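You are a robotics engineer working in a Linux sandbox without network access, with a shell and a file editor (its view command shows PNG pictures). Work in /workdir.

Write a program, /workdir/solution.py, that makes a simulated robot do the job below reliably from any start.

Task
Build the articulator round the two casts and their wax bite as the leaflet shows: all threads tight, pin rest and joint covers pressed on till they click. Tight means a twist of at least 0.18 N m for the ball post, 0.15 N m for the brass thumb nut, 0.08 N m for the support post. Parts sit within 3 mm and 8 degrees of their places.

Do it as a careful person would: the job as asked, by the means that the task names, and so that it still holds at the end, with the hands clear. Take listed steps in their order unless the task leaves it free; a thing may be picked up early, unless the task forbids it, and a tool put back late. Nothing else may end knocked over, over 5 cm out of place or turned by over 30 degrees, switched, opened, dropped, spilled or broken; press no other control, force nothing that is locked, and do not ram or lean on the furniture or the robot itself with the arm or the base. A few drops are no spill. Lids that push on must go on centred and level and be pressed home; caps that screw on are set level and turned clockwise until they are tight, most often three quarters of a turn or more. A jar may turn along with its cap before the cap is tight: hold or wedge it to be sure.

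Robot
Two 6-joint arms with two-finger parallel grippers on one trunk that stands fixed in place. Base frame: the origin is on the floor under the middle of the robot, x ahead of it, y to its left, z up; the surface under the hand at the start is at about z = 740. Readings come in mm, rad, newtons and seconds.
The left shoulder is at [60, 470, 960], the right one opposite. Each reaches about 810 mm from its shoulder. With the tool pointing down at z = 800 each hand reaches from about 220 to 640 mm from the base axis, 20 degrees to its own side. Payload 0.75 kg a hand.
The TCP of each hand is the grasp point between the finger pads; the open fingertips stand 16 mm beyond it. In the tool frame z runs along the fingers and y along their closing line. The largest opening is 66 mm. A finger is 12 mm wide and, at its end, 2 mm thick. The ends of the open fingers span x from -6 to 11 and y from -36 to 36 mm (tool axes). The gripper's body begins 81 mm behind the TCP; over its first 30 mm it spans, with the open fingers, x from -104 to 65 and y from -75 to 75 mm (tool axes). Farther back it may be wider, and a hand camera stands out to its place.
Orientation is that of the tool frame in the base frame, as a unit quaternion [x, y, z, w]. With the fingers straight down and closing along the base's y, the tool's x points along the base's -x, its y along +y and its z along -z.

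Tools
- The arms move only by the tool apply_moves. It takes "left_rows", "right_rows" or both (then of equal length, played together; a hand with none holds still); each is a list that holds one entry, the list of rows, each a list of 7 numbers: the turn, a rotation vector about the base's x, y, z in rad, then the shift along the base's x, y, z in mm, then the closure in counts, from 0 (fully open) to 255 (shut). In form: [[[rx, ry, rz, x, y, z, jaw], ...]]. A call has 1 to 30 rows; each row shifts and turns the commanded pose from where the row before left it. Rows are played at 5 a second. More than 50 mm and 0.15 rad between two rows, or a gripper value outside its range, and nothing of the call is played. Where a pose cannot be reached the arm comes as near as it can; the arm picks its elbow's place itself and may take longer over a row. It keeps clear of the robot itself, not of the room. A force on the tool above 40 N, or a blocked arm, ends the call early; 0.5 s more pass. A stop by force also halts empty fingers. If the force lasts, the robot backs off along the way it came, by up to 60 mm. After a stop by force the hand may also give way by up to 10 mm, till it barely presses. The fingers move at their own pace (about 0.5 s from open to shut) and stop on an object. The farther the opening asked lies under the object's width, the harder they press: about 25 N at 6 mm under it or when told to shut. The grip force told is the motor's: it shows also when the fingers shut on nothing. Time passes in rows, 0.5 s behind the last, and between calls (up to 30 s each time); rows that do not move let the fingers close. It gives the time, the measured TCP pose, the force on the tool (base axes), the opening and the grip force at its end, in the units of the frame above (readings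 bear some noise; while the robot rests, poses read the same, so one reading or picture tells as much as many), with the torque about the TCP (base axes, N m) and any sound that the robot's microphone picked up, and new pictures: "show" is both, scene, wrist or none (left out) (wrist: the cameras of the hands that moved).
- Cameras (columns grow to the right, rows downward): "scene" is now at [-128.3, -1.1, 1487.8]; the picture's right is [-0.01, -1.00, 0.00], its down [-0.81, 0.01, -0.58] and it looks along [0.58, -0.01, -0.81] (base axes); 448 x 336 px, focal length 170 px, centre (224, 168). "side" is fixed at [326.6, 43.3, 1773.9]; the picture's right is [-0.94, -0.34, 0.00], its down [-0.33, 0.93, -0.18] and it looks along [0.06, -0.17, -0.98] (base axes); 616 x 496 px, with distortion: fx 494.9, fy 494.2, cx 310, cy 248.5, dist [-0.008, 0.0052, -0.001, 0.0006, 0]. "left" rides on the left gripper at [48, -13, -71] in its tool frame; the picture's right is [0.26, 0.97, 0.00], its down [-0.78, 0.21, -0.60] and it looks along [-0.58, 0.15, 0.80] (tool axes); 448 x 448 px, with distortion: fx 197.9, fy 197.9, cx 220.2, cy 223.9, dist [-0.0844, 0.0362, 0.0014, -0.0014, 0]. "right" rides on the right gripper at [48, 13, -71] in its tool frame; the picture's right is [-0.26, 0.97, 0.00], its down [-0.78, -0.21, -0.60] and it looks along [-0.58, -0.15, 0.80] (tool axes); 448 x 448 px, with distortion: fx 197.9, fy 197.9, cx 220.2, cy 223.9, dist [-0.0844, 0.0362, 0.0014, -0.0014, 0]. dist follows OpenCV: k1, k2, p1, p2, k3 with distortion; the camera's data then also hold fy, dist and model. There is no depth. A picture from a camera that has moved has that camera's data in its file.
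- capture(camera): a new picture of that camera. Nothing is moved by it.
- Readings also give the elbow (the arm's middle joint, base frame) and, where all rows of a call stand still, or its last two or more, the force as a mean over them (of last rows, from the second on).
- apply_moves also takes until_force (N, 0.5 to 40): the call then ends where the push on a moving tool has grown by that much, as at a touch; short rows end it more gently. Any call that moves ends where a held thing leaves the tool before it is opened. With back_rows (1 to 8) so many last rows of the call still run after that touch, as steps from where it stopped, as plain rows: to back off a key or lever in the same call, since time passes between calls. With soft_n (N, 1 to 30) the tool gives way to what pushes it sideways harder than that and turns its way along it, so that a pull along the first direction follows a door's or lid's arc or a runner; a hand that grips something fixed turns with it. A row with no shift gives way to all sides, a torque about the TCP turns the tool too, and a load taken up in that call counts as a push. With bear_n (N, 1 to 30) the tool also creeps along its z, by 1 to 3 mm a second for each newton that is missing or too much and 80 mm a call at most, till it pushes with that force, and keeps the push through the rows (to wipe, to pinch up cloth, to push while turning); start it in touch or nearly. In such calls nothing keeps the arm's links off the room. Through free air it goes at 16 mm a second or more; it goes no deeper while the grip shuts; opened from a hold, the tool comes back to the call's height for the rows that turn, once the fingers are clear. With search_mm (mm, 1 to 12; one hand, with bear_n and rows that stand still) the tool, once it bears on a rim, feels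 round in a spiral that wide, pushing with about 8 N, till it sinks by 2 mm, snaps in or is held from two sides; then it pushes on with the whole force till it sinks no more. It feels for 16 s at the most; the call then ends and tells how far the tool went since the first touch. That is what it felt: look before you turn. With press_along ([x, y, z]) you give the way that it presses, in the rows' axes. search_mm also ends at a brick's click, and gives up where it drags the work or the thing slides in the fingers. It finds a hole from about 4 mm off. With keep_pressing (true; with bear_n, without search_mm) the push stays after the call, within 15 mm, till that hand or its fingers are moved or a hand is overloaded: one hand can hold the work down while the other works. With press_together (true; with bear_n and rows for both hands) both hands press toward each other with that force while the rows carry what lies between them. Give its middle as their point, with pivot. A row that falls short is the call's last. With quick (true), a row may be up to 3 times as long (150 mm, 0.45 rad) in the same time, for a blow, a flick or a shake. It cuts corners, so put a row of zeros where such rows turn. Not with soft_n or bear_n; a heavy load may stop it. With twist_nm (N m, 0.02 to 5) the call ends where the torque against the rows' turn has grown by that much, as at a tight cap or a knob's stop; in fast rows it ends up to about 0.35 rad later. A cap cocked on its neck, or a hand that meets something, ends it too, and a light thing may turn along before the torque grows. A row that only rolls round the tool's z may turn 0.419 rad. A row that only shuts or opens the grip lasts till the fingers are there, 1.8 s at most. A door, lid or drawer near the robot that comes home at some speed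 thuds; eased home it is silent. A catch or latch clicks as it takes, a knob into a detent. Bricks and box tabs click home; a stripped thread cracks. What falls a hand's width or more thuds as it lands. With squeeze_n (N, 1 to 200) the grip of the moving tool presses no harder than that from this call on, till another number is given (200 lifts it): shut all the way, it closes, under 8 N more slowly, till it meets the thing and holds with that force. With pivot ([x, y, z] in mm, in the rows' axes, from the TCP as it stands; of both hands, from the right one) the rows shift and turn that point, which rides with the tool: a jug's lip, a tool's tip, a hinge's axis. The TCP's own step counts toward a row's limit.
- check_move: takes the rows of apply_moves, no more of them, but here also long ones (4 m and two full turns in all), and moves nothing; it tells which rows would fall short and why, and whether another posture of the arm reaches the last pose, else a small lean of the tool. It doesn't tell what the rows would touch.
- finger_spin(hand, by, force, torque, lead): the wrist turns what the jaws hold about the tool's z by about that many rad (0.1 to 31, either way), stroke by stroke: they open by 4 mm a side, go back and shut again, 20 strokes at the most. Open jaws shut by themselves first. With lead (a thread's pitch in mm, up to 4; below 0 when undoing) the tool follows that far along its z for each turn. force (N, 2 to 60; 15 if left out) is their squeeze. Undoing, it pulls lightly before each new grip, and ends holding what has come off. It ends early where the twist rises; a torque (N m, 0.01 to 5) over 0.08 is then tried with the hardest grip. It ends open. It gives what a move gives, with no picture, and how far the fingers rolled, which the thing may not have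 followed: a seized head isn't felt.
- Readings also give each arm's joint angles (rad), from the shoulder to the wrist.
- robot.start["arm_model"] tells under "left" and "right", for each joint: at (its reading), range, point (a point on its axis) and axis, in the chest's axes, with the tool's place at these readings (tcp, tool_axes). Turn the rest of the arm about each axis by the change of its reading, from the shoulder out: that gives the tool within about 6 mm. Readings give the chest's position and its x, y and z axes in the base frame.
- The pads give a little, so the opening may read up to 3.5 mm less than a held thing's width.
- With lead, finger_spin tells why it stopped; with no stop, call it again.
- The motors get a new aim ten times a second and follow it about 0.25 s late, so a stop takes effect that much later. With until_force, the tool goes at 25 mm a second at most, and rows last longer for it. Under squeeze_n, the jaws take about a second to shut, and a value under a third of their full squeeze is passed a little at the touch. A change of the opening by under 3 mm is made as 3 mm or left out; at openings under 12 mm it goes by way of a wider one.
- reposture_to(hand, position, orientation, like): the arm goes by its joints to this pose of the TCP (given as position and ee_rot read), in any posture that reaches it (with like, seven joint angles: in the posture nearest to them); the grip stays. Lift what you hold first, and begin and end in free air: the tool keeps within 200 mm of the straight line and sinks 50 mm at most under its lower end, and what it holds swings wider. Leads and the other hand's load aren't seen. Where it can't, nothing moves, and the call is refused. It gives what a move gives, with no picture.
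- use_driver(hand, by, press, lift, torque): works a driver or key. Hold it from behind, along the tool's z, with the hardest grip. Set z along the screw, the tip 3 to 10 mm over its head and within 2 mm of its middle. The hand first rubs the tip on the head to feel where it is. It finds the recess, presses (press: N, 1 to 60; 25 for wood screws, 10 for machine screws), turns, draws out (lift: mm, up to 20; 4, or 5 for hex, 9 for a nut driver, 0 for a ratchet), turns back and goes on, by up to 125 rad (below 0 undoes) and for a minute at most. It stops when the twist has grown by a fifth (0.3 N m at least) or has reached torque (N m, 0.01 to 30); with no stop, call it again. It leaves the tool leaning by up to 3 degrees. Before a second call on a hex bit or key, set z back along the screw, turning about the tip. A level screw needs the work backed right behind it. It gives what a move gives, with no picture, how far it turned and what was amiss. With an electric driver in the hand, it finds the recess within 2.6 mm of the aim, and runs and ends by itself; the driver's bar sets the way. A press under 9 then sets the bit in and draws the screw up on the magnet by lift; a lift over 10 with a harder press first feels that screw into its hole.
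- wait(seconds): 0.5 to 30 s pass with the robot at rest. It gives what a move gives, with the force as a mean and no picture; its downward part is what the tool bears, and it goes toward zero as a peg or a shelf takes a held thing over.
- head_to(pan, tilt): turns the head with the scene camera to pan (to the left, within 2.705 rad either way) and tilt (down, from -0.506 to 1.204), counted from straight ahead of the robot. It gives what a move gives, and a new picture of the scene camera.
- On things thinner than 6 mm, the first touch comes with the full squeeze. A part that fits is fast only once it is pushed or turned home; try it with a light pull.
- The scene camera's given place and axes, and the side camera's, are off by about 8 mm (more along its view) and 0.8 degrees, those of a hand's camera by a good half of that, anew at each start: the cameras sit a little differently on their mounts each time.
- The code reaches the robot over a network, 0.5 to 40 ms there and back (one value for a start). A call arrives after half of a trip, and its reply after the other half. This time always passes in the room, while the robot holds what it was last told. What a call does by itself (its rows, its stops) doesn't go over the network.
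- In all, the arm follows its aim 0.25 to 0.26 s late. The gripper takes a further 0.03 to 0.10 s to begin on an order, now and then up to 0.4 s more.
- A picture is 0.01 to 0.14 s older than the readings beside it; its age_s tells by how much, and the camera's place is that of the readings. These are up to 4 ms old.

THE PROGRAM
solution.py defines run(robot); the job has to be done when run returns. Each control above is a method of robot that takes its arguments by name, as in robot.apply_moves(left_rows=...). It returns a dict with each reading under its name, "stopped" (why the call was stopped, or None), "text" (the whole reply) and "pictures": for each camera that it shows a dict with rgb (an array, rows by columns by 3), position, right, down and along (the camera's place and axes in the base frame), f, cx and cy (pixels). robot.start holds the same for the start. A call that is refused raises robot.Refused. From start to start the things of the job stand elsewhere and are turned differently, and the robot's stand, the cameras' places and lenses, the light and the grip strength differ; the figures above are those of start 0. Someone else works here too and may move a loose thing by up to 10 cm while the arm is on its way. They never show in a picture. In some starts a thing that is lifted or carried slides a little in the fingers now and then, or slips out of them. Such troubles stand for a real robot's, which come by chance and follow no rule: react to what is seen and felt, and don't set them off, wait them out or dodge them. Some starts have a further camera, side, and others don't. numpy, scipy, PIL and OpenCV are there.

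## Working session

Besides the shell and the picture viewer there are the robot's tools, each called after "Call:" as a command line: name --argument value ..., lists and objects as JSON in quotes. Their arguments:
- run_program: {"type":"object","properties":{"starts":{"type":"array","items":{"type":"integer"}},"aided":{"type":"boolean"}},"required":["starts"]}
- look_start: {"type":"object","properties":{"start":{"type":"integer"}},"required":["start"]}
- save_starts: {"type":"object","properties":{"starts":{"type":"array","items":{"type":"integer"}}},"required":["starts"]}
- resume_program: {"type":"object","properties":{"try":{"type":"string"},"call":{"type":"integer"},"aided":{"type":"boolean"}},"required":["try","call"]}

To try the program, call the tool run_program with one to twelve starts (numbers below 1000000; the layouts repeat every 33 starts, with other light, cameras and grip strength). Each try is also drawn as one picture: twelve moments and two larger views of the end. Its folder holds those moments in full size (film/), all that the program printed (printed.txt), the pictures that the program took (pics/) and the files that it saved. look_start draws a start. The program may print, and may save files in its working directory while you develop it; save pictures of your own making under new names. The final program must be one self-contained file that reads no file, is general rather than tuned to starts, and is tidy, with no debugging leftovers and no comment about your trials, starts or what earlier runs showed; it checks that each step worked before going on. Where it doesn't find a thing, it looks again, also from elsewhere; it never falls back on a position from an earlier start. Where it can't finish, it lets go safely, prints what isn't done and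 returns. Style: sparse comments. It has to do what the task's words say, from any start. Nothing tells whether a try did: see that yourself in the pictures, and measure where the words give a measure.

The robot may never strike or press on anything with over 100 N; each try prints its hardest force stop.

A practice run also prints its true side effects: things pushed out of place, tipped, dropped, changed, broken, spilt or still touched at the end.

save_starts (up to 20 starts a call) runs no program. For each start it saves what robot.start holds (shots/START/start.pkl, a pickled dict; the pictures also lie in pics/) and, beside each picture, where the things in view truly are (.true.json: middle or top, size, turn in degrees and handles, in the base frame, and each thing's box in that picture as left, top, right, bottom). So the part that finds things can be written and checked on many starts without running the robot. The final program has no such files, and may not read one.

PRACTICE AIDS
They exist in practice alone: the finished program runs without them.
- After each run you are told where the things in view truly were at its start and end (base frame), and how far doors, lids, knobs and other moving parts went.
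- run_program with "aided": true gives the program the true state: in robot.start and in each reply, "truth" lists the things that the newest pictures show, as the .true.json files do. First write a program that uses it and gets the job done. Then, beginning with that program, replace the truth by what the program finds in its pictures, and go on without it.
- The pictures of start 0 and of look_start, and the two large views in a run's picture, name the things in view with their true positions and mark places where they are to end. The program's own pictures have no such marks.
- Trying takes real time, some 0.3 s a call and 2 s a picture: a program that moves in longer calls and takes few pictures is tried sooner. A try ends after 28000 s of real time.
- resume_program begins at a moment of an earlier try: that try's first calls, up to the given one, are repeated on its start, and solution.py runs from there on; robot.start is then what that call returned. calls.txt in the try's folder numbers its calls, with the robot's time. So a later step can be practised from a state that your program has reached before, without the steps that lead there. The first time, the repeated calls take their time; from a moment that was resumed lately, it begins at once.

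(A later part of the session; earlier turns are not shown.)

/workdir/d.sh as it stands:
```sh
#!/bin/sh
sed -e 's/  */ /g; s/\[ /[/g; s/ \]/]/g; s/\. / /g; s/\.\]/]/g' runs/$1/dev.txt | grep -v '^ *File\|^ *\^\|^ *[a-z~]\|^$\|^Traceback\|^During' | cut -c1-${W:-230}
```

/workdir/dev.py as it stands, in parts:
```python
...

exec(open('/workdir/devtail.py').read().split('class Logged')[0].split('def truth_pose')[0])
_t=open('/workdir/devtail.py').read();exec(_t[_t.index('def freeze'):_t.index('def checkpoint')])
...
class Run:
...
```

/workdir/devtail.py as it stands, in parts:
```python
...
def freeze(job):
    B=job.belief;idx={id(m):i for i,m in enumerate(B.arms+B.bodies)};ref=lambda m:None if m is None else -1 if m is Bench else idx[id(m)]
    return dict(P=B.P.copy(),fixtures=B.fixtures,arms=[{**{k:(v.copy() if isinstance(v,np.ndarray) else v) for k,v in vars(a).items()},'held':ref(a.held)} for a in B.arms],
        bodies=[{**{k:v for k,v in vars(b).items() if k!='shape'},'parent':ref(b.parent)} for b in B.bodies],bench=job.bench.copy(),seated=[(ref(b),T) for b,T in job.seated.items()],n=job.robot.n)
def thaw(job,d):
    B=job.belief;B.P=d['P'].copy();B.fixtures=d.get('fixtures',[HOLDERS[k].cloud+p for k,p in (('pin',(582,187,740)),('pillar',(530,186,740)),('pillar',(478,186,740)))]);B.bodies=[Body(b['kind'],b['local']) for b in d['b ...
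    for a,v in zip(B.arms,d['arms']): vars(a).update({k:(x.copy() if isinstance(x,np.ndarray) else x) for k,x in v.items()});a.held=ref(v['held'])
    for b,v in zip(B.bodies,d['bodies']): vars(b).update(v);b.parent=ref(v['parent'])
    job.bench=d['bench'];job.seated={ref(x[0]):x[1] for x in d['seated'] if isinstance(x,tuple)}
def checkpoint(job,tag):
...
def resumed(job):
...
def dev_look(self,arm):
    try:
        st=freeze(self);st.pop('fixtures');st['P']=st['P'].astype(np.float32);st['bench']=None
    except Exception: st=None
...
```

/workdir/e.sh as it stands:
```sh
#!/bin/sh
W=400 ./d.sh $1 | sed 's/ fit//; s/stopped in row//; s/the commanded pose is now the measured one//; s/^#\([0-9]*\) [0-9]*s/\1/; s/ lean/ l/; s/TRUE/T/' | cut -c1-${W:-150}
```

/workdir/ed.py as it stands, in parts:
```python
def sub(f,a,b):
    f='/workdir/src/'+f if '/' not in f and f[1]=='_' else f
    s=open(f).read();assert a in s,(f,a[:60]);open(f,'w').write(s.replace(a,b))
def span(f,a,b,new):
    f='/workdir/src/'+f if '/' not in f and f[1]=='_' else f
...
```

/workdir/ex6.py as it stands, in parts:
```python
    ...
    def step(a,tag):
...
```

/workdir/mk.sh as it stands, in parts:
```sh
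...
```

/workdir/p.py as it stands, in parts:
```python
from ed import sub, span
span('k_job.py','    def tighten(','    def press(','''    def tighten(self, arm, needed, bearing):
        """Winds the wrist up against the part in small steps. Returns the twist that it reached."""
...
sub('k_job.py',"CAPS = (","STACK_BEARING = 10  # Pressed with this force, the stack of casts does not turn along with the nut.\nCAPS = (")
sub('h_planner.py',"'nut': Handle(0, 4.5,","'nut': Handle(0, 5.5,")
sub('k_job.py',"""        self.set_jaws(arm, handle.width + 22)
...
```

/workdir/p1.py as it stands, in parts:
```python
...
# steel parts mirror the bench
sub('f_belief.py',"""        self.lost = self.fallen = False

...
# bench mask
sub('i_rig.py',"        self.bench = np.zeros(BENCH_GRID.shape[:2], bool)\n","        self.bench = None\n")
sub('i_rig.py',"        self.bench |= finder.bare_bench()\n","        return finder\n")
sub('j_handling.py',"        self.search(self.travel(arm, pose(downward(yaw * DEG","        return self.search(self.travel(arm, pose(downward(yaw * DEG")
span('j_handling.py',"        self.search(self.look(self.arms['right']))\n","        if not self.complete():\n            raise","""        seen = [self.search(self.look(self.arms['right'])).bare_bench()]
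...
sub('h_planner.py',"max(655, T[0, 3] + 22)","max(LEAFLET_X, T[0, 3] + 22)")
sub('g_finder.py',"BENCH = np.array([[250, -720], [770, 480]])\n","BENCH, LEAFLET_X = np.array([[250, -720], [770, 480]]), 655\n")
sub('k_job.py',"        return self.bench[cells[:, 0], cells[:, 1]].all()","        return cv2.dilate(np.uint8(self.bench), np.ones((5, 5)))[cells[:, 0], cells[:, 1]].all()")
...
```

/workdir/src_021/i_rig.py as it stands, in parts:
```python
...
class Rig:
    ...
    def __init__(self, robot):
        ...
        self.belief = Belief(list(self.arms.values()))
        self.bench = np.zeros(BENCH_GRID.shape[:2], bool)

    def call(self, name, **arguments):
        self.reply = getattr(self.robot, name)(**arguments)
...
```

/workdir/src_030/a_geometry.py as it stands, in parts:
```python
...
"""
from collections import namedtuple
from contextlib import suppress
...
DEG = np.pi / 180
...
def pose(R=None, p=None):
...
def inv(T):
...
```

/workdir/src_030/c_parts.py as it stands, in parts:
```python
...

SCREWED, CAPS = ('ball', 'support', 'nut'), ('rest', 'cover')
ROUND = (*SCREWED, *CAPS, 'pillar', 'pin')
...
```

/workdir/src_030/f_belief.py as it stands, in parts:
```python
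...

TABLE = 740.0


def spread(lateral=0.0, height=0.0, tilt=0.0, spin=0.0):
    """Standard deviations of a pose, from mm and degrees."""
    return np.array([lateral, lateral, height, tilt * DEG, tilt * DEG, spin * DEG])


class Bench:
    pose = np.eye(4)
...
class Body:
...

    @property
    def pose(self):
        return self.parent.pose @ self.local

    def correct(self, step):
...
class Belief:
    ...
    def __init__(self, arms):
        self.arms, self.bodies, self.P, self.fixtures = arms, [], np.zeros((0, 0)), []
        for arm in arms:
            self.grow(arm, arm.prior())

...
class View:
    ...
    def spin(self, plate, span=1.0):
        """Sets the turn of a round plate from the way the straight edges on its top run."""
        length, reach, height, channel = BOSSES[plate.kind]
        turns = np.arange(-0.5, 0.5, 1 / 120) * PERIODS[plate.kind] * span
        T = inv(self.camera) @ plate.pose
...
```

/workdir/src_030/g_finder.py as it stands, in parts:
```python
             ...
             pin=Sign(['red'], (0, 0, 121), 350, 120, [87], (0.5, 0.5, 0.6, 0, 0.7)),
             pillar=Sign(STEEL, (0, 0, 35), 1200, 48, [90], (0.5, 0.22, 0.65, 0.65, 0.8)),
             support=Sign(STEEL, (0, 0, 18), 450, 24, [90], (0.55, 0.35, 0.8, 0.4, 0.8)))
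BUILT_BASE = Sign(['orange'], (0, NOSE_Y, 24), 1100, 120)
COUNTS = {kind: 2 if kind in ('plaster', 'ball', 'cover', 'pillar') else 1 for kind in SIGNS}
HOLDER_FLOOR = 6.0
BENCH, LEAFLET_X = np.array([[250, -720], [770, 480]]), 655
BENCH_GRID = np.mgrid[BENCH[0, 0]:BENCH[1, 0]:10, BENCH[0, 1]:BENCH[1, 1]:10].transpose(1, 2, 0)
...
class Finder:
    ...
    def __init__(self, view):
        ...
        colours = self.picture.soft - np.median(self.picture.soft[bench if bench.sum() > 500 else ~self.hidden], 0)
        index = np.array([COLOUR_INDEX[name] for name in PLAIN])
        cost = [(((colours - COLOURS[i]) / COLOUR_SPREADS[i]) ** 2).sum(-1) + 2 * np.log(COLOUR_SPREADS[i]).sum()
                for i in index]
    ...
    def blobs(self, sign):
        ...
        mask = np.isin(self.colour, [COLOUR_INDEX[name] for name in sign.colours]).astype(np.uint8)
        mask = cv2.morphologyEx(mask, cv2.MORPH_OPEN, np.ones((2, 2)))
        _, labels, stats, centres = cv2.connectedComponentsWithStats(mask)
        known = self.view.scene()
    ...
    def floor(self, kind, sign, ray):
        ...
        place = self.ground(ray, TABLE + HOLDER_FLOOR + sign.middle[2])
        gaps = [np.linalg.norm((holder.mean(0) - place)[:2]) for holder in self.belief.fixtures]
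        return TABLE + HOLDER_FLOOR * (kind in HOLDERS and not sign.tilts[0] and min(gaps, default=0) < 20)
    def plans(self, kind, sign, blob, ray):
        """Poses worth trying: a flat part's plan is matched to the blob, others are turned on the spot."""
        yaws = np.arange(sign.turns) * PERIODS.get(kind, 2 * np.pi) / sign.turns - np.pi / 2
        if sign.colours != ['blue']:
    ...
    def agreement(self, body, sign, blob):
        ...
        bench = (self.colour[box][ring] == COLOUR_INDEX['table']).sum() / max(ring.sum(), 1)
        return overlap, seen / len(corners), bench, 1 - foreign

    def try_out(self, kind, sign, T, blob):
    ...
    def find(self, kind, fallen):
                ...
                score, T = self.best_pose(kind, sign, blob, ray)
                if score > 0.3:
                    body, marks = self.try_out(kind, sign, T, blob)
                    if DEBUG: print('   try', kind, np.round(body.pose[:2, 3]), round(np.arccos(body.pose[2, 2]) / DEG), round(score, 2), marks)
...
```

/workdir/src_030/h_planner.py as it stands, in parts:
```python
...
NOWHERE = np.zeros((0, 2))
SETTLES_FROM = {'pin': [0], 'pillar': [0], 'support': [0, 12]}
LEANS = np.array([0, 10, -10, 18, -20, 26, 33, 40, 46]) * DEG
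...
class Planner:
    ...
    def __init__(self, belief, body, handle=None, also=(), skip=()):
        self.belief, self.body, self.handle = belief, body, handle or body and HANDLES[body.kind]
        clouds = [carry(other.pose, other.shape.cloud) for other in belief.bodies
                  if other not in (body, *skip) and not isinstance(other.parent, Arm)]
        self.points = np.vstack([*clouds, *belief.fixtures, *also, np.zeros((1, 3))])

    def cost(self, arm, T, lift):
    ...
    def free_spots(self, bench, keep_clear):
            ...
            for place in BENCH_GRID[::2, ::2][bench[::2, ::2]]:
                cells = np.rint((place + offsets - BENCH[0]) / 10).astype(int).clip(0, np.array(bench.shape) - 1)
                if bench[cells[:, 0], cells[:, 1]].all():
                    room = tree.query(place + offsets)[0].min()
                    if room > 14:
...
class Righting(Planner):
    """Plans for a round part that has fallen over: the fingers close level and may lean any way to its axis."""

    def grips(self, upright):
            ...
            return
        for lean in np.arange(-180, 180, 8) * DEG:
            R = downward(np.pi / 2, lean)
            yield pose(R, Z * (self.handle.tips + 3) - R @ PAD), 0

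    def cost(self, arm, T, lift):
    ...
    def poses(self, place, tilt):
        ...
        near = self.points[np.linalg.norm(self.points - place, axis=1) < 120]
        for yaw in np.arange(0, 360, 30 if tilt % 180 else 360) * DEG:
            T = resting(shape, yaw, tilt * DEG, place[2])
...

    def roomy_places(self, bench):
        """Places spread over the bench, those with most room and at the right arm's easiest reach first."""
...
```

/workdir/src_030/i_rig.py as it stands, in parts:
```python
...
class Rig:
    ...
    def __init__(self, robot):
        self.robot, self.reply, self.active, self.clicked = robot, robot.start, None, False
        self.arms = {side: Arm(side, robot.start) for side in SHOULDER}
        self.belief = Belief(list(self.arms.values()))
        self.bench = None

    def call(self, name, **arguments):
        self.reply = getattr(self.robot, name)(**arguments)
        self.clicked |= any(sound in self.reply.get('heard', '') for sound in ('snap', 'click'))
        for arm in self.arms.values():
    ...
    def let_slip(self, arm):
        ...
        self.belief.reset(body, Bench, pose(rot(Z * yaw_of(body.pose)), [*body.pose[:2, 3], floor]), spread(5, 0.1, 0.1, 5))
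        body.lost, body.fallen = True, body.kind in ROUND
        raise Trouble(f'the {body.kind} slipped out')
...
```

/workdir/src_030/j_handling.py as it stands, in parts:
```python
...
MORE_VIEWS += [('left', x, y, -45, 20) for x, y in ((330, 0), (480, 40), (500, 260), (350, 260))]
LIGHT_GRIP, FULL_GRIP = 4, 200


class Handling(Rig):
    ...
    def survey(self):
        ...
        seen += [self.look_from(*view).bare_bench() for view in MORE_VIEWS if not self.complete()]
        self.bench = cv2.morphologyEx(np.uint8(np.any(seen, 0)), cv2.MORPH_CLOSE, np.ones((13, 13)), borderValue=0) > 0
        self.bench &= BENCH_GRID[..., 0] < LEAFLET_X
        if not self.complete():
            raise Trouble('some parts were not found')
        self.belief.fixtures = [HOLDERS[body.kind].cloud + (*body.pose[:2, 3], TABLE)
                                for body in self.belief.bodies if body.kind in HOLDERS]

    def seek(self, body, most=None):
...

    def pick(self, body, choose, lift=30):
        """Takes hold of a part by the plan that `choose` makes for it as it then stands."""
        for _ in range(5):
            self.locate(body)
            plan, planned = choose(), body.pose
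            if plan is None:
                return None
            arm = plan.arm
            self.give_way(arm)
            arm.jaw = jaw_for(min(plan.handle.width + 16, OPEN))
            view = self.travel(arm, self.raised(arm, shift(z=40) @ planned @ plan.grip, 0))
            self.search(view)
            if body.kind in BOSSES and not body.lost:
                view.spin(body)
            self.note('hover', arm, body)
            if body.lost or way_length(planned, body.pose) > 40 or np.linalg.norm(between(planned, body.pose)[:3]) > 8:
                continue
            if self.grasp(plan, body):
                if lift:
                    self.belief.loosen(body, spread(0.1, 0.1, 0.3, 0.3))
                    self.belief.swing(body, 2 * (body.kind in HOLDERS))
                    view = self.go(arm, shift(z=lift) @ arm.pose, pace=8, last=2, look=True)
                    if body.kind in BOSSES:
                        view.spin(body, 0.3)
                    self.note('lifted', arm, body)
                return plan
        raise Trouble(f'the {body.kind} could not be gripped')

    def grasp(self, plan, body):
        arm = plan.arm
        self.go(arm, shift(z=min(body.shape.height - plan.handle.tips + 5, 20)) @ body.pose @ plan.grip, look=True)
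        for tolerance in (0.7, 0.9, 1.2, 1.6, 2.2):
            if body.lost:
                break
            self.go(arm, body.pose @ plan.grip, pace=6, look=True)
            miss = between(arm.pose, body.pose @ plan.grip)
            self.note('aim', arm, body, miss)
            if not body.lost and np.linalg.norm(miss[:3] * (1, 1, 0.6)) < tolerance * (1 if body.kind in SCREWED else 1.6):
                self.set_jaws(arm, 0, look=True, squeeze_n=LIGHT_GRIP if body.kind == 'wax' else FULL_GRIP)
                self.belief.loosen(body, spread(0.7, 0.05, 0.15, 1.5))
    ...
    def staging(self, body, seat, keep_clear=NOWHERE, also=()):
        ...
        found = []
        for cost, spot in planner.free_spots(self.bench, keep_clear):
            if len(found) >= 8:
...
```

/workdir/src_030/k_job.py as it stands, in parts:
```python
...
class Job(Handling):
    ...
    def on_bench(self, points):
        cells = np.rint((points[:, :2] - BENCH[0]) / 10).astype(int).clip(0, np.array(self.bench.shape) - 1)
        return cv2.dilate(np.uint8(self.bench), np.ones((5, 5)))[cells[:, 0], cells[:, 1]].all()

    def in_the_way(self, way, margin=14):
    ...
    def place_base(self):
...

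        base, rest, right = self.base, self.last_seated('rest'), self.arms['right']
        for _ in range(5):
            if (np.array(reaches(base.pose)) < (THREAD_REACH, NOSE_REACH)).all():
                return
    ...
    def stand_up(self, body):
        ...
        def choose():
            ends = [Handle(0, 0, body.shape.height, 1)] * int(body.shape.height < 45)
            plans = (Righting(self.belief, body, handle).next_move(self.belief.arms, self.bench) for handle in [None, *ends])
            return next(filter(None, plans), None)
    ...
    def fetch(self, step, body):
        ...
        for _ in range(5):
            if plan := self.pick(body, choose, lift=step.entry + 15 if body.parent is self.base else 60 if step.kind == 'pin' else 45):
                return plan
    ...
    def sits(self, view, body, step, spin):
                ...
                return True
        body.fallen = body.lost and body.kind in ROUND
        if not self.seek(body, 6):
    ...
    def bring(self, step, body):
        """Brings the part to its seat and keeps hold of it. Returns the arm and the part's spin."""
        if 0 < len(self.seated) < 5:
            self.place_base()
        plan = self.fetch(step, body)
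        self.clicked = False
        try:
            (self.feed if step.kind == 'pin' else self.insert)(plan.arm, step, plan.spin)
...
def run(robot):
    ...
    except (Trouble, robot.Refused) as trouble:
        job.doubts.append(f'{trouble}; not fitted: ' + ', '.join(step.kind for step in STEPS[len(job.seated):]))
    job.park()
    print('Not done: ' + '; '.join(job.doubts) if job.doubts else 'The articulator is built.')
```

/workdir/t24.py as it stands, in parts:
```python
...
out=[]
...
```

```bash
cd /workdir && cat > /tmp/e1.py <<'E'
from ed import sub, span
# sounds
sub('i_rig.py',"self.robot, self.reply, self.active, self.clicked = robot, robot.start, None, False","self.robot, self.reply, self.active, self.heard = robot, robot.start, None, set()")
sub('i_rig.py',"        self.belief = Belief(list(self.arms.values()))\n        self.bench = None\n","""        self.belief = Belief(list(self.arms.values()))

    @property
    def clicked(self):
        return bool(self.heard & {'snap', 'click'})
""")
sub('i_rig.py',"self.clicked |= any(sound in self.reply.get('heard', '') for sound in ('snap', 'click'))","self.heard |= {sound for sound in ('snap', 'click', 'pop') if sound in self.reply.get('heard', '')}")
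sub('i_rig.py',"body.lost, body.fallen = True, body.kind in ROUND","body.lost, body.fallen = True, body.kind in LYING")
sub('k_job.py',"        self.clicked = False\n","        self.heard.clear()\n")
sub('k_job.py',"body.fallen = body.lost and body.kind in ROUND","body.fallen = body.lost and body.kind in LYING")
# the bench mask belongs to the belief
sub('f_belief.py',"TABLE = 740.0\n","""TABLE = 740.0
BENCH, LEAFLET_X = np.array([[250, -720], [770, 480]]), 655
BENCH_GRID = np.mgrid[BENCH[0, 0]:BENCH[1, 0]:10, BENCH[0, 1]:BENCH[1, 1]:10].transpose(1, 2, 0)


def cells(points):
    \"\"\"Where points lie in the bench grid, as an index.\"\"\"
    return tuple(np.rint((points[..., :2] - BENCH[0]) / 10).astype(int).clip(0, np.array(BENCH_GRID.shape[:2]) - 1).T)
""")
span('g_finder.py',"BENCH, LEAFLET_X","PLAIN =","")
sub('f_belief.py',"        for arm in arms:\n            self.grow(arm","        self.bench = np.zeros(BENCH_GRID.shape[:2], bool)\n        for arm in arms:\n            self.grow(arm")
sub('j_handling.py',"""        self.bench = cv2.morphologyEx(np.uint8(np.any(seen, 0)), cv2.MORPH_CLOSE, np.ones((13, 13)), borderValue=0) > 0
        self.bench &= BENCH_GRID[..., 0] < LEAFLET_X
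""","""        bench = cv2.morphologyEx(np.uint8(np.any(seen, 0)), cv2.MORPH_CLOSE, np.ones((13, 13)), borderValue=0)
        self.belief.bench = (bench > 0) & (BENCH_GRID[..., 0] < LEAFLET_X)
""")
sub('j_handling.py',"planner.free_spots(self.bench, keep_clear)","planner.free_spots(self.belief.bench, keep_clear)")
sub('k_job.py',"""        cells = np.rint((points[:, :2] - BENCH[0]) / 10).astype(int).clip(0, np.array(self.bench.shape) - 1)
        return cv2.dilate(np.uint8(self.bench), np.ones((5, 5)))[cells[:, 0], cells[:, 1]].all()
""","""        return cv2.dilate(np.uint8(self.belief.bench), np.ones((5, 5)))[cells(points)].all()
""")
sub('h_planner.py',"""                cells = np.rint((place + offsets - BENCH[0]) / 10).astype(int).clip(0, np.array(bench.shape) - 1)
                if bench[cells[:, 0], cells[:, 1]].all():
""","""                if bench[cells(place + offsets)].all():
""")
sub('k_job.py',".next_move(self.belief.arms, self.bench)",".next_move()")
# flat parts that have turned over
sub('c_parts.py',"SCREWED, CAPS = ('ball', 'support', 'nut'), ('rest', 'cover')","SCREWED, CAPS, CASTS = ('ball', 'support', 'nut'), ('rest', 'cover'), ('plaster', 'lower', 'upper')")
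sub('g_finder.py',"BUILT_BASE =","""LYING.update({kind: SIGNS[kind]._replace(area=2000, turns=24, tilts=tilts) for kind, tilts in dict(
    green=[169], red=[138], plaster=[167, -167, -90], lower=[180, -112, -90], upper=[167, -167, -69, -90]).items()})
BUILT_BASE =""")
sub('g_finder.py',"np.arange(sign.turns) * PERIODS.get(kind, 2 * np.pi) / sign.turns - np.pi / 2","np.arange(sign.turns) * (np.pi if kind == 'bar' else 2 * np.pi) / sign.turns - np.pi / 2")
sub('h_planner.py',"SETTLES_FROM = {'pin': [0], 'pillar': [0], 'support': [0, 12]}","""SETTLES_FROM = {'pin': [0], 'pillar': [0], 'support': [0, 12], 'green': [0, 60, 68, 75], 'red': [0, 40, 50, 60],
                **dict.fromkeys(CASTS, [0, -15, -30])}""")
sub('h_planner.py','Plans for a round part that has fallen over','Plans for a part that has fallen over')
sub('h_planner.py',"""        for lean in np.arange(-180, 180, 8) * DEG:
            R = downward(np.pi / 2, lean)
            yield pose(R, Z * (self.handle.tips + 3) - R @ PAD), 0
""","""        yaws = (90, -90) if self.body.kind in CASTS else (90,)
        for yaw, lean in product(yaws, range(-180, 180, 8 if self.body.kind in ROUND else 3)):
            R = downward(yaw * DEG, lean * DEG)
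            yield pose(R, (0, self.handle.y, self.handle.tips + 3) - R @ PAD), 0
""")
sub('h_planner.py',"np.arange(0, 360, 30 if tilt % 180 else 360)","np.arange(0, 360, 30 if tilt % 180 or self.body.kind not in ROUND else 360)")
span('h_planner.py',"    def roomy_places",None,'''    def roomy_places(self):
        """Places spread over the bench, those with most room and at the right arm's easiest reach first."""
        tree, inland = cKDTree(self.points[:, :2]), cv2.erode(np.uint8(self.belief.bench), np.ones((9, 9))) > 0
        places = [spot[:3, 3] for _, spot in self.free_spots(inland, NOWHERE)]
        places.sort(key=lambda place: abs(np.linalg.norm((place - SHOULDER['right'])[:2]) - 420) / 5
                    - min(tree.query(place[:2])[0], 70))
        chosen = []
        for place in places:
            if all(np.linalg.norm(place - other) > 50 for other in chosen):
                chosen.append(place)
        return chosen[:24]

    def next_move(self):
        """A plan that stands the part up, or lays it where that can be done next, or just where there is more room."""
        body, arms, places = self.body, self.belief.arms, self.roomy_places()
        home, tilts = [body.home[:3, 3]] * (body.kind == 'pin'), SETTLES_FROM.get(body.kind, (0, 15, 30))
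        picks = {arm: self.picks(arm, body.pose) for arm in arms}
        if plan := self.first_of(picks, tilts, home or places):
            return plan
        sidewise = Righting(self.belief, body)
        halfway = (-90, -103) if body.kind in CASTS else [90 if body.pose[2, 2] > -0.9 else 110] * (body.kind in ROUND)
        for tilt, place in product(halfway, places) if any(picks.values()) else ():
            for T in self.poses(place, tilt):
                if plan := self.to_any(picks, [T]):
                    later = T @ turn(X, (LYING[body.kind].tilts[-1] - tilt) * DEG)
                    if sidewise.first_of({arm: sidewise.picks(arm, later) for arm in arms}, tilts, home or [place]):
                        return plan
        better = [place for place in places[:8] if np.linalg.norm(place - body.pose[:3, 3]) > 60]
        return self.first_of(picks, [round(np.copysign(np.arccos(body.pose[2, 2]), body.pose[2, 1]) / DEG)], better)
''')
# pick
span('j_handling.py',"    def pick(self","    def grasp(",'''    def pick(self, body, choose, lift=30):
        """Takes hold of a part by the plan that `choose` makes for it as it then stands."""
        for _ in range(5):
            self.locate(body)
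            plan, planned = choose(), body.pose
            if plan is None:
                return None
            arm = plan.arm
            self.give_way(arm)
            arm.jaw = jaw_for(min(plan.handle.width + 16, OPEN))
            view = self.travel(arm, self.raised(arm, shift(z=40) @ planned @ plan.grip, 0))
            self.search(view)
            if body.parent is not Bench and body.fit is not None and body.fit < body.least_fit / 2:
                view.recover(body)
                if body.lost:
                    body.fallen = body.kind in LYING
                    raise Trouble(f'the {body.kind} is not where it was left')
            view.spin(body)
            self.note('hover', arm, body)
            if body.lost or way_length(planned, body.pose) > 40 or np.linalg.norm(between(planned, body.pose)[:3]) > 8:
                continue
            if self.grasp(plan, body) and (not lift or self.lift(arm, max(lift, LEAST_LIFT.get(body.kind, 0)))):
                return plan
        raise Trouble(f'the {body.kind} could not be gripped')

    def lift(self, arm, height):
        """Lifts the gripped part. One that has slid far in the fingers is set back. Tells whether it is still held."""
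        body, start = arm.held, arm.pose
        self.belief.loosen(body, spread(0.1, 0.1, 0.3, 0.3))
        self.belief.swing(body, 2 * (body.kind in HOLDERS))
        self.go(arm, shift(z=height) @ start, pace=8, last=2, look=True).spin(body, 0.3)
        self.note('lifted', arm, body, body.lost)
        if body.lost and body.fit is not None and body.fit < 0.75 * body.least_fit:
            self.set_jaws(arm, 0, squeeze_n=LIGHT_GRIP)
            self.go(arm, start, pace=3, last=2, free=False)
            self.release(arm, Bench)
        return arm.held is body

''')
sub('j_handling.py',"LIGHT_GRIP, FULL_GRIP = 4, 200\n","LIGHT_GRIP, FULL_GRIP = 4, 200\nLEAST_LIFT = {'pillar': 45, 'pin': 60}\n")
sub('k_job.py',"lift=step.entry + 15 if body.parent is self.base else 60 if step.kind == 'pin' else 45","lift=step.entry + 15 if body.parent is self.base else 45")
sub('f_belief.py',"        length, reach, height, channel = BOSSES[plate.kind]\n","        if plate.kind not in BOSSES or plate.lost or plate.fallen:\n            return\n        length, reach, height, channel = BOSSES[plate.kind]\n")
# the pin rest may come loose
sub('k_job.py',"""        base, rest, right = self.base, self.last_seated('rest'), self.arms['right']
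        for _ in range(5):
""","""        base, rest, right = self.base, self.part('rest'), self.arms['right']
        for _ in range(6):
            if 'pop' in self.heard or rest not in self.seated:
                self.seated.pop(rest, None)
                self.fit(STEPS[0])
""")
sub('k_job.py',"""    @property
    def base(self):
        return next(body for body in self.belief.bodies if body.kind == 'base')
""","""    def part(self, kind):
        return next(body for body in self.belief.bodies if body.kind == kind)

    @property
    def base(self):
        return self.part('base')
""")
sub('k_job.py',"if 0 < len(self.seated) < 5:","if step.kind != 'rest' and len(self.seated) < 5:")
sub('k_job.py',"""        job.doubts.append(f'{trouble}; not fitted: ' + ', '.join(step.kind for step in STEPS[len(job.seated):]))
""","""        left = Counter(step.kind for step in STEPS) - Counter(body.kind for body in job.seated)
        job.doubts.append(f'{trouble}; not fitted: ' + ', '.join(left.elements()))
""")
sub('a_geometry.py',"from collections import namedtuple","from collections import Counter, namedtuple")
sub('/workdir/devtail.py',"bench=job.bench.copy()","bench=B.bench.copy()")
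sub('/workdir/devtail.py',"job.bench=d['bench']","B.bench=d['bench']")
E
PYTHONPATH=. python /tmp/e1.py && grep -n "self.bench\|\.bench" src/*.py | cut -c1-140; grep -n "\.spin(" src/*.py | cut -c1-140; sh mk.sh ex5.py; cat t30.py
```

```text
src/f_belief.py:55:        self.bench = np.zeros(BENCH_GRID.shape[:2], bool)
src/h_planner.py:157:        tree, inland = cKDTree(self.points[:, :2]), cv2.erode(np.uint8(self.belief.bench), np.ones((9, 9))) > 0
src/j_handling.py:42:        self.belief.bench = (bench > 0) & (BENCH_GRID[..., 0] < LEAFLET_X)
src/j_handling.py:189:        for cost, spot in planner.free_spots(self.belief.bench, keep_clear):
src/k_job.py:74:        return cv2.dilate(np.uint8(self.belief.bench), np.ones((5, 5)))[cells(points)].all()
src/j_handling.py:106:            view.spin(body)
src/j_handling.py:119:        self.go(arm, shift(z=height) @ start, pace=8, last=2, look=True).spin(body, 0.3)
src/k_job.py:273:                self.look(arm).spin(body, 0.3)
from dev import *
out=[]
for d in sorted(glob.glob(f'runs/{sys.argv[1]}*')):
    ck=min((pickle.load(open(f,'rb'))[1] for f in glob.glob(d+'/ck_*')),key=lambda c:c['n']);r=Run(d[5:])
    g=np.mgrid[800:150:-2.5,520:-780:-2.5].transpose(1,2,0);best=np.full(g.shape[:2],1e9);img=np.zeros((*g.shape[:2],3))
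    for l in r.L[:9]:
        v=r.view(l[0],True);F=Finder(v);p=carry(inv(v.camera),np.pad(g,((0,0),(0,0),(0,1)),constant_values=740));px=v.picture.project(p)
        ok=v.picture.inside(px)&(v.picture.sample(px,np.float32(F.hidden))<.01)&(p[...,2]<best)
        img[ok]=v.picture.sample(px)[ok];best[ok]=p[...,2][ok]
    img=np.ascontiguousarray(img[:,:,::-1].astype(np.uint8))
    for c in cv2.findContours(np.uint8(ck['bench']),cv2.RETR_LIST,cv2.CHAIN_APPROX_NONE)[0]:
        w=BENCH_GRID[c[:,0,1],c[:,0,0]];cv2.polylines(img,[np.int32(np.c_[(520-w[:,1])/2.5,(800-w[:,0])/2.5])],True,(0,0,255))
    out.append(img)
cv2.imwrite('v/a.png',np.vstack([np.hstack(out[i:i+3]) for i in range(0,len(out),3)]))
```

```bash
cd /workdir && cat > /tmp/e2.py <<'E'
from ed import sub, span
sub('j_handling.py',"            plan, planned = choose(), body.pose\n","            plan, planned, ground = choose(), body.pose, body.parent\n")
sub('j_handling.py',"(not lift or self.lift(arm, max(lift, LEAST_LIFT.get(body.kind, 0))))","(not lift or self.lift(arm, max(lift, LEAST_LIFT.get(body.kind, 0)), ground))")
sub('j_handling.py',"def lift(self, arm, height):","def lift(self, arm, height, ground):")
sub('j_handling.py',"            self.release(arm, Bench)\n        return arm.held is body","            self.release(arm, ground)\n        return arm.held is body")
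sub('g_finder.py',"                if score > 0.3:\n","                if score > 0.3 and (not sign.tilts[0] or self.belief.bench[cells(carry(T, sign.middle))]):\n")
E
PYTHONPATH=. python /tmp/e2.py; cat > /tmp/m.py <<'E'
from dev import *
for d in sorted(glob.glob('runs/030*')):
    ck=min((pickle.load(open(f,'rb'))[1] for f in glob.glob(d+'/ck_*')),key=lambda c:c['n']);b=ck['bench']
    print(d,[ (y,int(BENCH_GRID[b[:,(y+720)//10],0,0].min(initial=999)),int(BENCH_GRID[b[:,(y+720)//10],0,0].max(initial=0))) for y in (-620,-500,-350,-100,150,250,350)])
E
PYTHONPATH=. python /tmp/m.py
cat > ex10.py <<'E'
CASES={'030_start44':(160,162),'030_start52':(381,383)}
def main(robot):
    job=Job(robot)
    for run,(n,call) in CASES.items():
        log=pickle.load(open(f'/workdir/runs/{run}/log.pkl','rb'))
        if abs(log[call+1][2]['time']-job.reply['time'])<5: break
    h=open(f'/workdir/runs/{run}/looks.pkl','rb')
    while (l:=pickle.load(h))[0]<n: pass
    ck=pickle.load(open(glob.glob(f'/workdir/runs/{run}/ck_*')[0],'rb'))[1]
    thaw(job,{**l[2],'P':l[2]['P'].astype(float),'bench':ck['bench'],'fixtures':ck['fixtures']});robot.n=call+1
    for arm in job.arms.values():
        q=arm.q;arm.read(job.reply);job.belief.fade(arm,q);arm.command=None
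    with suppress(Trouble): job.let_slip(job.arms[l[1]])
    step=STEPS[len(job.seated)]
    try:
        job.withdraw(step);checkpoint(job,'dropped')
        job.fit(step)
    except Trouble as t:
        traceback.print_exc(file=robot.file);job.doubts.append(str(t))
    print(job.doubts,robot.n,'calls',round(_time.process_time()),'cpu')
E
sh mk.sh ex10.py; sed -n 160,166p runs/030_start44/calls.txt | cut -c1-150
```

```text
160 425.7 s apply_moves
161 427.1 s reposture_to
162 429.1 s apply_moves
163 430.6 s wait
164 431.4 s reposture_to
165 432.9 s apply_moves
166 435.0 s apply_movesTraceback (most recent call last):
  File "/tmp/m.py", line 1, in <module>
    from dev import *
  File "/workdir/dev.py", line 2, in <module>
    from vu import crop,sheet
  File "/workdir/vu.py", line 1, in <module>
    import numpy as np, cv2, pickle
ModuleNotFoundError: No module named 'cv2'
```

```bash
cd /workdir && echo $PYTHONPATH; cp /tmp/m.py t36.py; python t36.py
```

```text
runs/030_start33 [(-620, 310, 650), (-500, 310, 650), (-350, 310, 650), (-100, 310, 650), (150, 310, 650), (250, 310, 650), (350, 310, 650)]
runs/030_start34 [(-620, 310, 650), (-500, 310, 650), (-350, 310, 650), (-100, 310, 650), (150, 310, 650), (250, 310, 650), (350, 310, 650)]
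runs/030_start35 [(-620, 310, 650), (-500, 310, 650), (-350, 310, 650), (-100, 310, 650), (150, 310, 650), (250, 310, 650), (350, 310, 640)]
runs/030_start37 [(-620, 310, 650), (-500, 310, 650), (-350, 310, 650), (-100, 310, 650), (150, 310, 650), (250, 310, 650), (350, 310, 650)]
runs/030_start44 [(-620, 310, 650), (-500, 310, 650), (-350, 310, 650), (-100, 310, 650), (150, 310, 650), (250, 310, 650), (350, 310, 650)]
runs/030_start46 [(-620, 310, 650), (-500, 310, 650), (-350, 310, 650), (-100, 310, 650), (150, 310, 650), (250, 310, 650), (350, 310, 650)]
runs/030_start47 [(-620, 310, 650), (-500, 310, 650), (-350, 310, 650), (-100, 310, 650), (150, 310, 650), (250, 310, 650), (350, 310, 650)]
runs/030_start52 [(-620, 310, 650), (-500, 310, 650), (-350, 310, 650), (-100, 310, 650), (150, 310, 650), (250, 310, 650), (350, 310, 650)]
```

Call:
resume_program --try "030_start44" --call 163 --aided true

```text
start 44: the program ran to its end; ended at 1059 s after 223 calls; force stops 0; side effects: none; picture: runs/031_start44/film.png
truly, at the start (base frame, mm): articulator base middle [526.0, -152.0, 794.0], turned -86.0 degrees; pillar middle [528.0, 185.0, 781.0], turned -90.0 degrees; pillar middle [476.0, 185.0, 781.0], turned -90.0 degrees; cross bar middle [357.0, 19.0, 746.0], turned -86.0 degrees; green mounting plate middle [336.0, -420.0, 747.0], turned -99.0 degrees; plaster block middle [579.0, -315.0, 751.0], turned -94.0 degrees; lower cast middle [479.0, -376.0, 752.0], turned -73.0 degrees; wax bite middle [333.0, -296.0, 745.0], turned -83.0 degrees; upper cast middle [451.0, -289.0, 754.0], turned -92.0 degrees; plaster block middle [481.0, -559.0, 751.0], turned -80.0 degrees; red mounting plate middle [588.0, -444.0, 756.0],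 turned -119.0 degrees; upper arm middle [535.0, 28.0, 751.0], turned -89.0 degrees; guide pin middle [579.0, 186.0, 812.0], turned -90.0 degrees; ball post middle [322.0, -86.0, 758.0], turned -90.0 degrees; ball post middle [395.0, -133.0, 758.0], turned -83.0 degrees; pin rest middle [338.0, -220.0, 748.0], turned -104.0 degrees
truly, at the end (base frame, mm): articulator base middle [382.0, -124.0, 794.0], turned -111.0 degrees; pillar middle [526.0, 144.0, 753.0], turned 159.0 degrees; pillar middle [463.0, -97.0, 790.0], turned -154.0 degrees; cross bar middle [555.0, -178.0, 746.0], turned -111.0 degrees; green mounting plate middle [336.0, -420.0, 747.0], turned -99.0 degrees; plaster block middle [579.0, -315.0, 751.0], turned -94.0 degrees; lower cast middle [479.0, -376.0, 752.0], turned -73.0 degrees; wax bite middle [333.0, -296.0, 745.0], turned -83.0 degrees; upper cast middle [451.0, -289.0, 754.0], turned -92.0 degrees; plaster block middle [481.0, -559.0, 751.0], turned -80.0 degrees; red mounting plate middle [588.0, -444.0, 756.0], turned -119.0 degrees; upper arm middle [535.0, 28.0, 751.0], turned -89.0 degrees; guide pin middle [579.0, 186.0, 812.0], turned -90.0 degrees; ball post middle [412.0, -397.0, 758.0], turned -138.0 degrees; ball post middle [511.0, -457.0, 758.0], turned -75.0 degrees; pin rest middle [325.0, -102.0, 763.0], turned -174.0 degrees
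['the pillar cannot be got at'] 386 calls 49 cpu
```

```bash
cd /workdir; W=150 ./e.sh 031_start44 | grep -v " aim \| shut \| lifted \| down " | head -24; python - <<'E'
from dev import *
r=Run('031_start44');print([(l[0],l[1][0]) for l in r.L][:30])
E
```

```text
CHECKPOINT dropped call 166
206 TROUBLE pillar None W[472.2 106.5 740] y-127.7 t0.0 T[526 144 718] y159 t96 the pillar was not found again
250 TROUBLE pillar None W[472.2 106.5 740] y-127.7 t0.0 T[526 144 718] y159 t96 the pillar was not found again
294 TROUBLE pillar None W[472.2 106.5 740] y-127.7 t0.0 T[526 144 718] y159 t96 the pillar was not found again
308 examined pillar 0.35 B[-49.3 -30.3 9.5] y-178.4 t87.9 T[-54.2 63.8 15] y-43 t0 r w65.9 l4 F[1 1 2] 87.91 True
316 examined pillar 0.31 B[-43.8 -33 10.2] y-176.1 t87.3 T[-54.2 63.8 15] y-43 t0 r w65.9 l3 F[1 2 3] 87.27 True
324 examined pillar 0.24 B[-43.8 -33.1 10.3] y-176.2 t87.3 T[-54.2 63.8 15] y-43 t0 r w65.9 l3 F[2 2 2] 87.36 True
333 hover bar 1.0 W[352.2 18 740] y-86.2 t0.2 T[357 19 740] y-86 t0 r w39.9 l10 F[2 3 2]
344 left bar 0.99 W[552.8 -180.3 740] y-111.2 t0.0 T[555 -178 740] y-111 t0 r w35.3 l11 F[-0 0 -4]
352 examined pillar 0.38 B[-43.9 -33.4 10.4] y-175.1 t87.4 T[-54.2 63.8 15] y-43 t0 r w65.9 l3 F[2 2 2] 87.38 True
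360 examined pillar 0.33 B[-44 -33.4 10.6] y-175.4 t87.7 T[-54.2 63.8 15] y-43 t0 r w65.9 l3 F[1 2 2] 87.67 True
368 examined pillar 0.61 B[-45.3 -25.3 10.6] y-180.0 t87.7 T[-54.2 63.8 15] y-43 t0 r w65.9 l3 F[2 3 4] 87.72 True
370 TROUBLE pillar 0.69 B[-45.2 -25.3 10.7] y179.8 t87.8 T[-54.2 63.8 15] y-43 t0 the pillar cannot be got at
374 examined pillar 0.51 B[-45.1 -25.4 10.8] y-179.8 t88.3 T[-54.2 63.8 15] y-43 t0 r w65.9 l3 F[2 3 3] 88.27 True
378 examined pillar 0.33 B[-45.1 -25.3 10.9] y-179.8 t88.3 T[-54.2 63.8 15] y-43 t0 r w65.9 l3 F[1 1 3] 88.33 True
382 examined pillar 0.57 B[-45.3 -24 10.9] y-179.8 t88.4 T[-54.2 63.8 15] y-43 t0 r w65.9 l4 F[2 2 4] 88.38 True
384 TROUBLE pillar 0.71 B[-45 -24 11.2] y-179.8 t88.6 T[-54.2 63.8 15] y-43 t0 the pillar cannot be got at
<run_path>.Trouble: the pillar cannot be got at
[(168, 'l'), (170, 'l'), (172, 'l'), (174, 'l'), (176, 'l'), (178, 'l'), (182, 'r'), (184, 'r'), (186, 'r'), (188, 'r'), (190, 'r'), (192, 'r'), (194, 'r'), (196, 'r'), (198, 'r'), (200, 'r'), (202, 'r'), (204, 'r'), (206, 'r'), (212, 'l'), (214, 'l'), (216, 'l'), (218, 'l'), (220, 'l'), (222, 'l'), (226, 'r'), (228, 'r'), (230, 'r'), (232, 'r'), (234, 'r')]
```

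```bash
cd /workdir && python t24.py 031_start44:168,170,172,174,176,368
```

```text
(no output)
```

View /workdir/v/a.png

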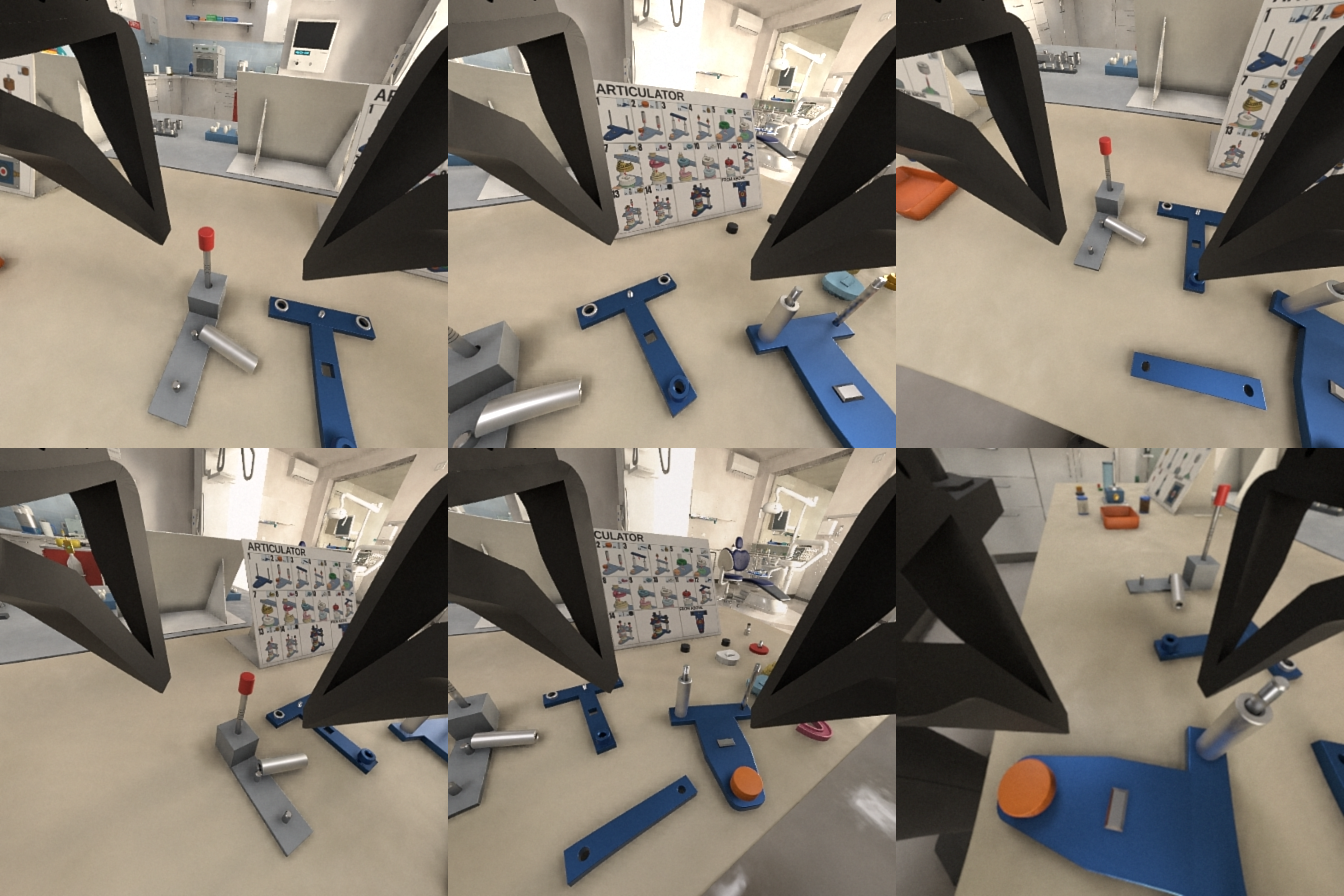

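```bash
cd /workdir && cat > /tmp/e3.py <<'E'
from ed import sub, span
sub('j_handling.py',"""        self.belief.fixtures = [HOLDERS[body.kind].cloud + (*body.pose[:2, 3], TABLE)
                                for body in self.belief.bodies if body.kind in HOLDERS]
""","""        self.belief.holders = [(HOLDERS[body.kind], shift(*body.pose[:2, 3], TABLE))
                               for body in self.belief.bodies if body.kind in HOLDERS]
""")
sub('f_belief.py',"self.fixtures","self.holders")
sub('g_finder.py',"gaps = [np.linalg.norm((holder.mean(0) - place)[:2]) for holder in self.belief.fixtures]","gaps = [np.linalg.norm((T[:3, 3] - place)[:2]) for _, T in self.belief.holders]")
sub('h_planner.py',"""        clouds = [carry(other.pose, other.shape.cloud) for other in belief.bodies
                  if other not in (body, *skip) and not isinstance(other.parent, Arm)]
        self.points = np.vstack([*clouds, *belief.fixtures, *also, np.zeros((1, 3))])
""","""        things = [(other.shape, other.pose) for other in belief.bodies
                  if other not in (body, *skip) and not isinstance(other.parent, Arm)] + belief.holders
        self.points = np.vstack([*(carry(T, shape.cloud) for shape, T in things), *also, np.zeros((1, 3))])
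""")
sub('g_finder.py',"        mask = cv2.morphologyEx(mask, cv2.MORPH_OPEN, np.ones((2, 2)))\n","""        if sign.colours == STEEL and mask.any():
            holders = [(shape, inv(self.view.camera) @ T) for shape, T in self.belief.holders]
            mask[mask > 0] = cast(holders, self.rays[mask > 0])[3] < 0
        mask = cv2.morphologyEx(mask, cv2.MORPH_OPEN, np.ones((2, 2)))
""")
sub('g_finder.py',"        index = np.array([COLOUR_INDEX[name] for name in PLAIN])\n","        self.brightness, index = colours[..., 0], np.array([COLOUR_INDEX[name] for name in PLAIN])\n")
sub('g_finder.py',"        return overlap, seen / len(corners), bench, 1 - foreign\n","""        if DEBUG and own.any(): print('   shine', np.percentile(self.brightness[box][own], (10, 50, 90)), np.median(self.brightness[box][ring]))
        return overlap, seen / len(corners), bench, 1 - foreign
""")
sub('/workdir/devtail.py',"fixtures=B.fixtures","fixtures=[('pin' if s is HOLDERS['pin'] else 'pillar',T) for s,T in B.holders]")
span('/workdir/devtail.py',"B.fixtures=d.get(",";B.bodies=","B.holders=[(HOLDERS[f[0]],f[1]) if isinstance(f,tuple) else (s:=HOLDERS['pin' if f[:,2].max()>775 else 'pillar'],shift(*(f[0]-s.cloud[0]))) for f in d.get('fixtures',[('pin',shift(579,186,740)),('pillar',shift(526,185,740)),('pillar',shift(474,185,740))])]")
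sub('/workdir/devtail.py',"st.pop('fixtures');","")
sub('/workdir/devtail.py',";st['bench']=None","")
sub('/workdir/devtail.py',"B.bench=d['bench']","B.bench=d['bench'] if d['bench'] is not None else (BENCH_GRID[...,0]>305)&(BENCH_GRID[...,0]<655)")
E
python /tmp/e3.py; cat > t37.py <<'E'
import dev
from dev import *
dev.DEBUG=True
kind=sys.argv[1]
for a in sys.argv[2:]:
    s,ns=a.split(':');r=Run(s)
    for n in map(int,ns.split(',')):
        v=r.view(n,True);j=v.job
        for b in j.loose(kind): b.lost=b.fallen=True
        print(n);t0=time.time();b=Finder(v).find(kind,True);print('  ->',b and (b.pose[:3,3],round(np.arccos(b.pose[2,2])/DEG)),round(time.time()-t0,1))
E
python t37.py pillar 031_start44:168,170,172,174,176,178,304,306,308,368
```

```text
168
   shine [-0.24 -0.08  0.2 ] -0.19232464
   try pillar [535. 176.] 89 0.47 [0.73 0.51 1.   0.73 1.  ]
   shine [-0.24 -0.08  0.2 ] -0.19232464
  -> (array([534.65, 175.74, 751.14]), 89) 0.3
170
   shine [-0.25 -0.03  0.41] -0.40665913
   try pillar [535. 178.] 95 0.51 [0.85 0.39 1.   0.58 1.  ]
  -> None 0.3
172
   shine [-0.94 -0.29 -0.12] -0.14487362
   try pillar [422. -87.] 88 0.43 [0.45 0.15 1.   0.82 0.99]
   shine [-0.55 -0.23  0.26] -0.106930256
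   try pillar [529. 180.] 95 0.64 [0.82 0.27 1.   0.66 1.  ]
   shine [-0.55 -0.23  0.26] -0.106930256
  -> (array([529.26, 179.99, 750.7 ]), 95) 0.5
174
   shine [-1.   -0.08  0.01] 0.027930975
   try pillar [466.  10.] 0 0.46 [0.21 0.   1.   0.93 0.83]
   shine [-0.67 -0.36  0.3 ] -0.26820755
   try pillar [530. 177.] 93 0.6 [0.61 0.22 1.   0.68 1.  ]
   shine [-0.67 -0.36  0.3 ] -0.26820755
  -> (array([530.2 , 176.83, 749.88]), 93) 0.3
176
   shine [-0.72 -0.24  0.42] -0.16437054
   try pillar [506. 110.] 83 0.73 [0.67 0.21 1.   0.55 1.  ]
  -> None 0.5
178
   shine [-0.93 -0.03 -0.  ] -0.063717365
   try pillar [315.  17.] 0 0.3 [0.17 0.08 1.   0.98 0.92]
  -> None 0.3
304
   shine [-1.11 -0.38 -0.12] -0.13772488
   try pillar [369. -70.] 88 0.45 [0.68 0.22 1.   0.9  1.  ]
   shine [-0.54 -0.21  0.26] -0.09061766
   try pillar [527. 178.] 91 0.66 [0.86 0.26 1.   0.67 1.  ]
   shine [-0.54 -0.21  0.26] -0.09061766
  -> (array([527.26, 178.47, 750.55]), 91) 0.4Traceback (most recent call last):
  File "/workdir/t37.py", line 8, in <module>
    v=r.view(n,True);j=v.job
  File "/workdir/dev.py", line 52, in view
    n_,side,st,pd=[l for l in s.L if l[0]==n][-1]
                  ~~~~~~~~~~~~~~~~~~~~~~~~~~~^^^^
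IndexError: list index out of range
```

```bash
cd /workdir && cat > /tmp/e4.py <<'E'
from ed import sub, span
sub('g_finder.py',"        return overlap, seen / len(corners), bench, 1 - foreign\n","""        if sign.colours == STEEL and own.any() and ring.any():  # Unlike a shadow, steel has a highlight.
            overlap *= np.percentile(self.brightness[box][own], 90) > np.median(self.brightness[box][ring]) + 0.12
        return overlap, seen / len(corners), bench, 1 - foreign
""")
sub('g_finder.py',"(0.5, 0.22, 0.65, 0.65, 0.8)","(0.5, 0.18, 0.65, 0.5, 0.8)")
s=open('ex10.py').read()
s=s.replace("    for run,(n,call)","    if glob.glob(f'/workdir/runs/03[1-9]*/ck_{job.reply[\"time\"]:.1f}_*.pkl'): resumed(job)\n    else: restore(job,robot)\n    go_on(job,robot)\ndef restore(job,robot):\n    for run,(n,call)").replace("    step=STEPS[len","def go_on(job,robot):\n    step=STEPS[len")
open('ex10.py','w').write(s)
E
python /tmp/e4.py; sh mk.sh ex10.py
```

```text
(no output)
```

Call:
resume_program --try "030_start44" --call 163 --aided true

```text
start 44: the program ran to its end; ended at 612 s after 72 calls; force stops 0; side effects: none; picture: runs/032_start44/film.png
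truly, at the start (base frame, mm): articulator base middle [526.0, -152.0, 794.0], turned -86.0 degrees; pillar middle [528.0, 185.0, 781.0], turned -90.0 degrees; pillar middle [476.0, 185.0, 781.0], turned -90.0 degrees; cross bar middle [357.0, 19.0, 746.0], turned -86.0 degrees; green mounting plate middle [336.0, -420.0, 747.0], turned -99.0 degrees; plaster block middle [579.0, -315.0, 751.0], turned -94.0 degrees; lower cast middle [479.0, -376.0, 752.0], turned -73.0 degrees; wax bite middle [333.0, -296.0, 745.0], turned -83.0 degrees; upper cast middle [451.0, -289.0, 754.0], turned -92.0 degrees; plaster block middle [481.0, -559.0, 751.0], turned -80.0 degrees; red mounting plate middle [588.0, -444.0, 756.0], turned -119.0 degrees; upper arm middle [535.0, 28.0, 751.0], turned -89.0 degrees; guide pin middle [579.0, 186.0, 812.0], turned -90.0 degrees; ball post middle [322.0, -86.0, 758.0], turned -90.0 degrees; ball post middle [395.0, -133.0, 758.0], turned -83.0 degrees; pin rest middle [338.0, -220.0, 748.0], turned -104.0 degrees
truly, at the end (base frame, mm): articulator base middle [382.0, -124.0, 794.0], turned -111.0 degrees; pillar middle [425.0, -199.0, 790.0], turned -64.0 degrees; pillar middle [463.0, -97.0, 790.0], turned -154.0 degrees; cross bar middle [357.0, 19.0, 746.0], turned -86.0 degrees; green mounting plate middle [336.0, -420.0, 747.0], turned -99.0 degrees; plaster block middle [579.0, -315.0, 751.0], turned -94.0 degrees; lower cast middle [479.0, -376.0, 752.0], turned -73.0 degrees; wax bite middle [333.0, -296.0, 745.0], turned -83.0 degrees; upper cast middle [451.0, -289.0, 754.0], turned -92.0 degrees; plaster block middle [481.0, -559.0, 751.0], turned -80.0 degrees; red mounting plate middle [588.0, -444.0, 756.0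], turned -119.0 degrees; upper arm middle [535.0, 28.0, 751.0], turned -89.0 degrees; guide pin middle [579.0, 186.0, 812.0], turned -90.0 degrees; ball post middle [412.0, -397.0, 758.0], turned -138.0 degrees; ball post middle [511.0, -457.0, 758.0], turned -75.0 degrees; pin rest middle [325.0, -102.0, 763.0], turned -174.0 degrees
[] 235 calls 10 cpu
```

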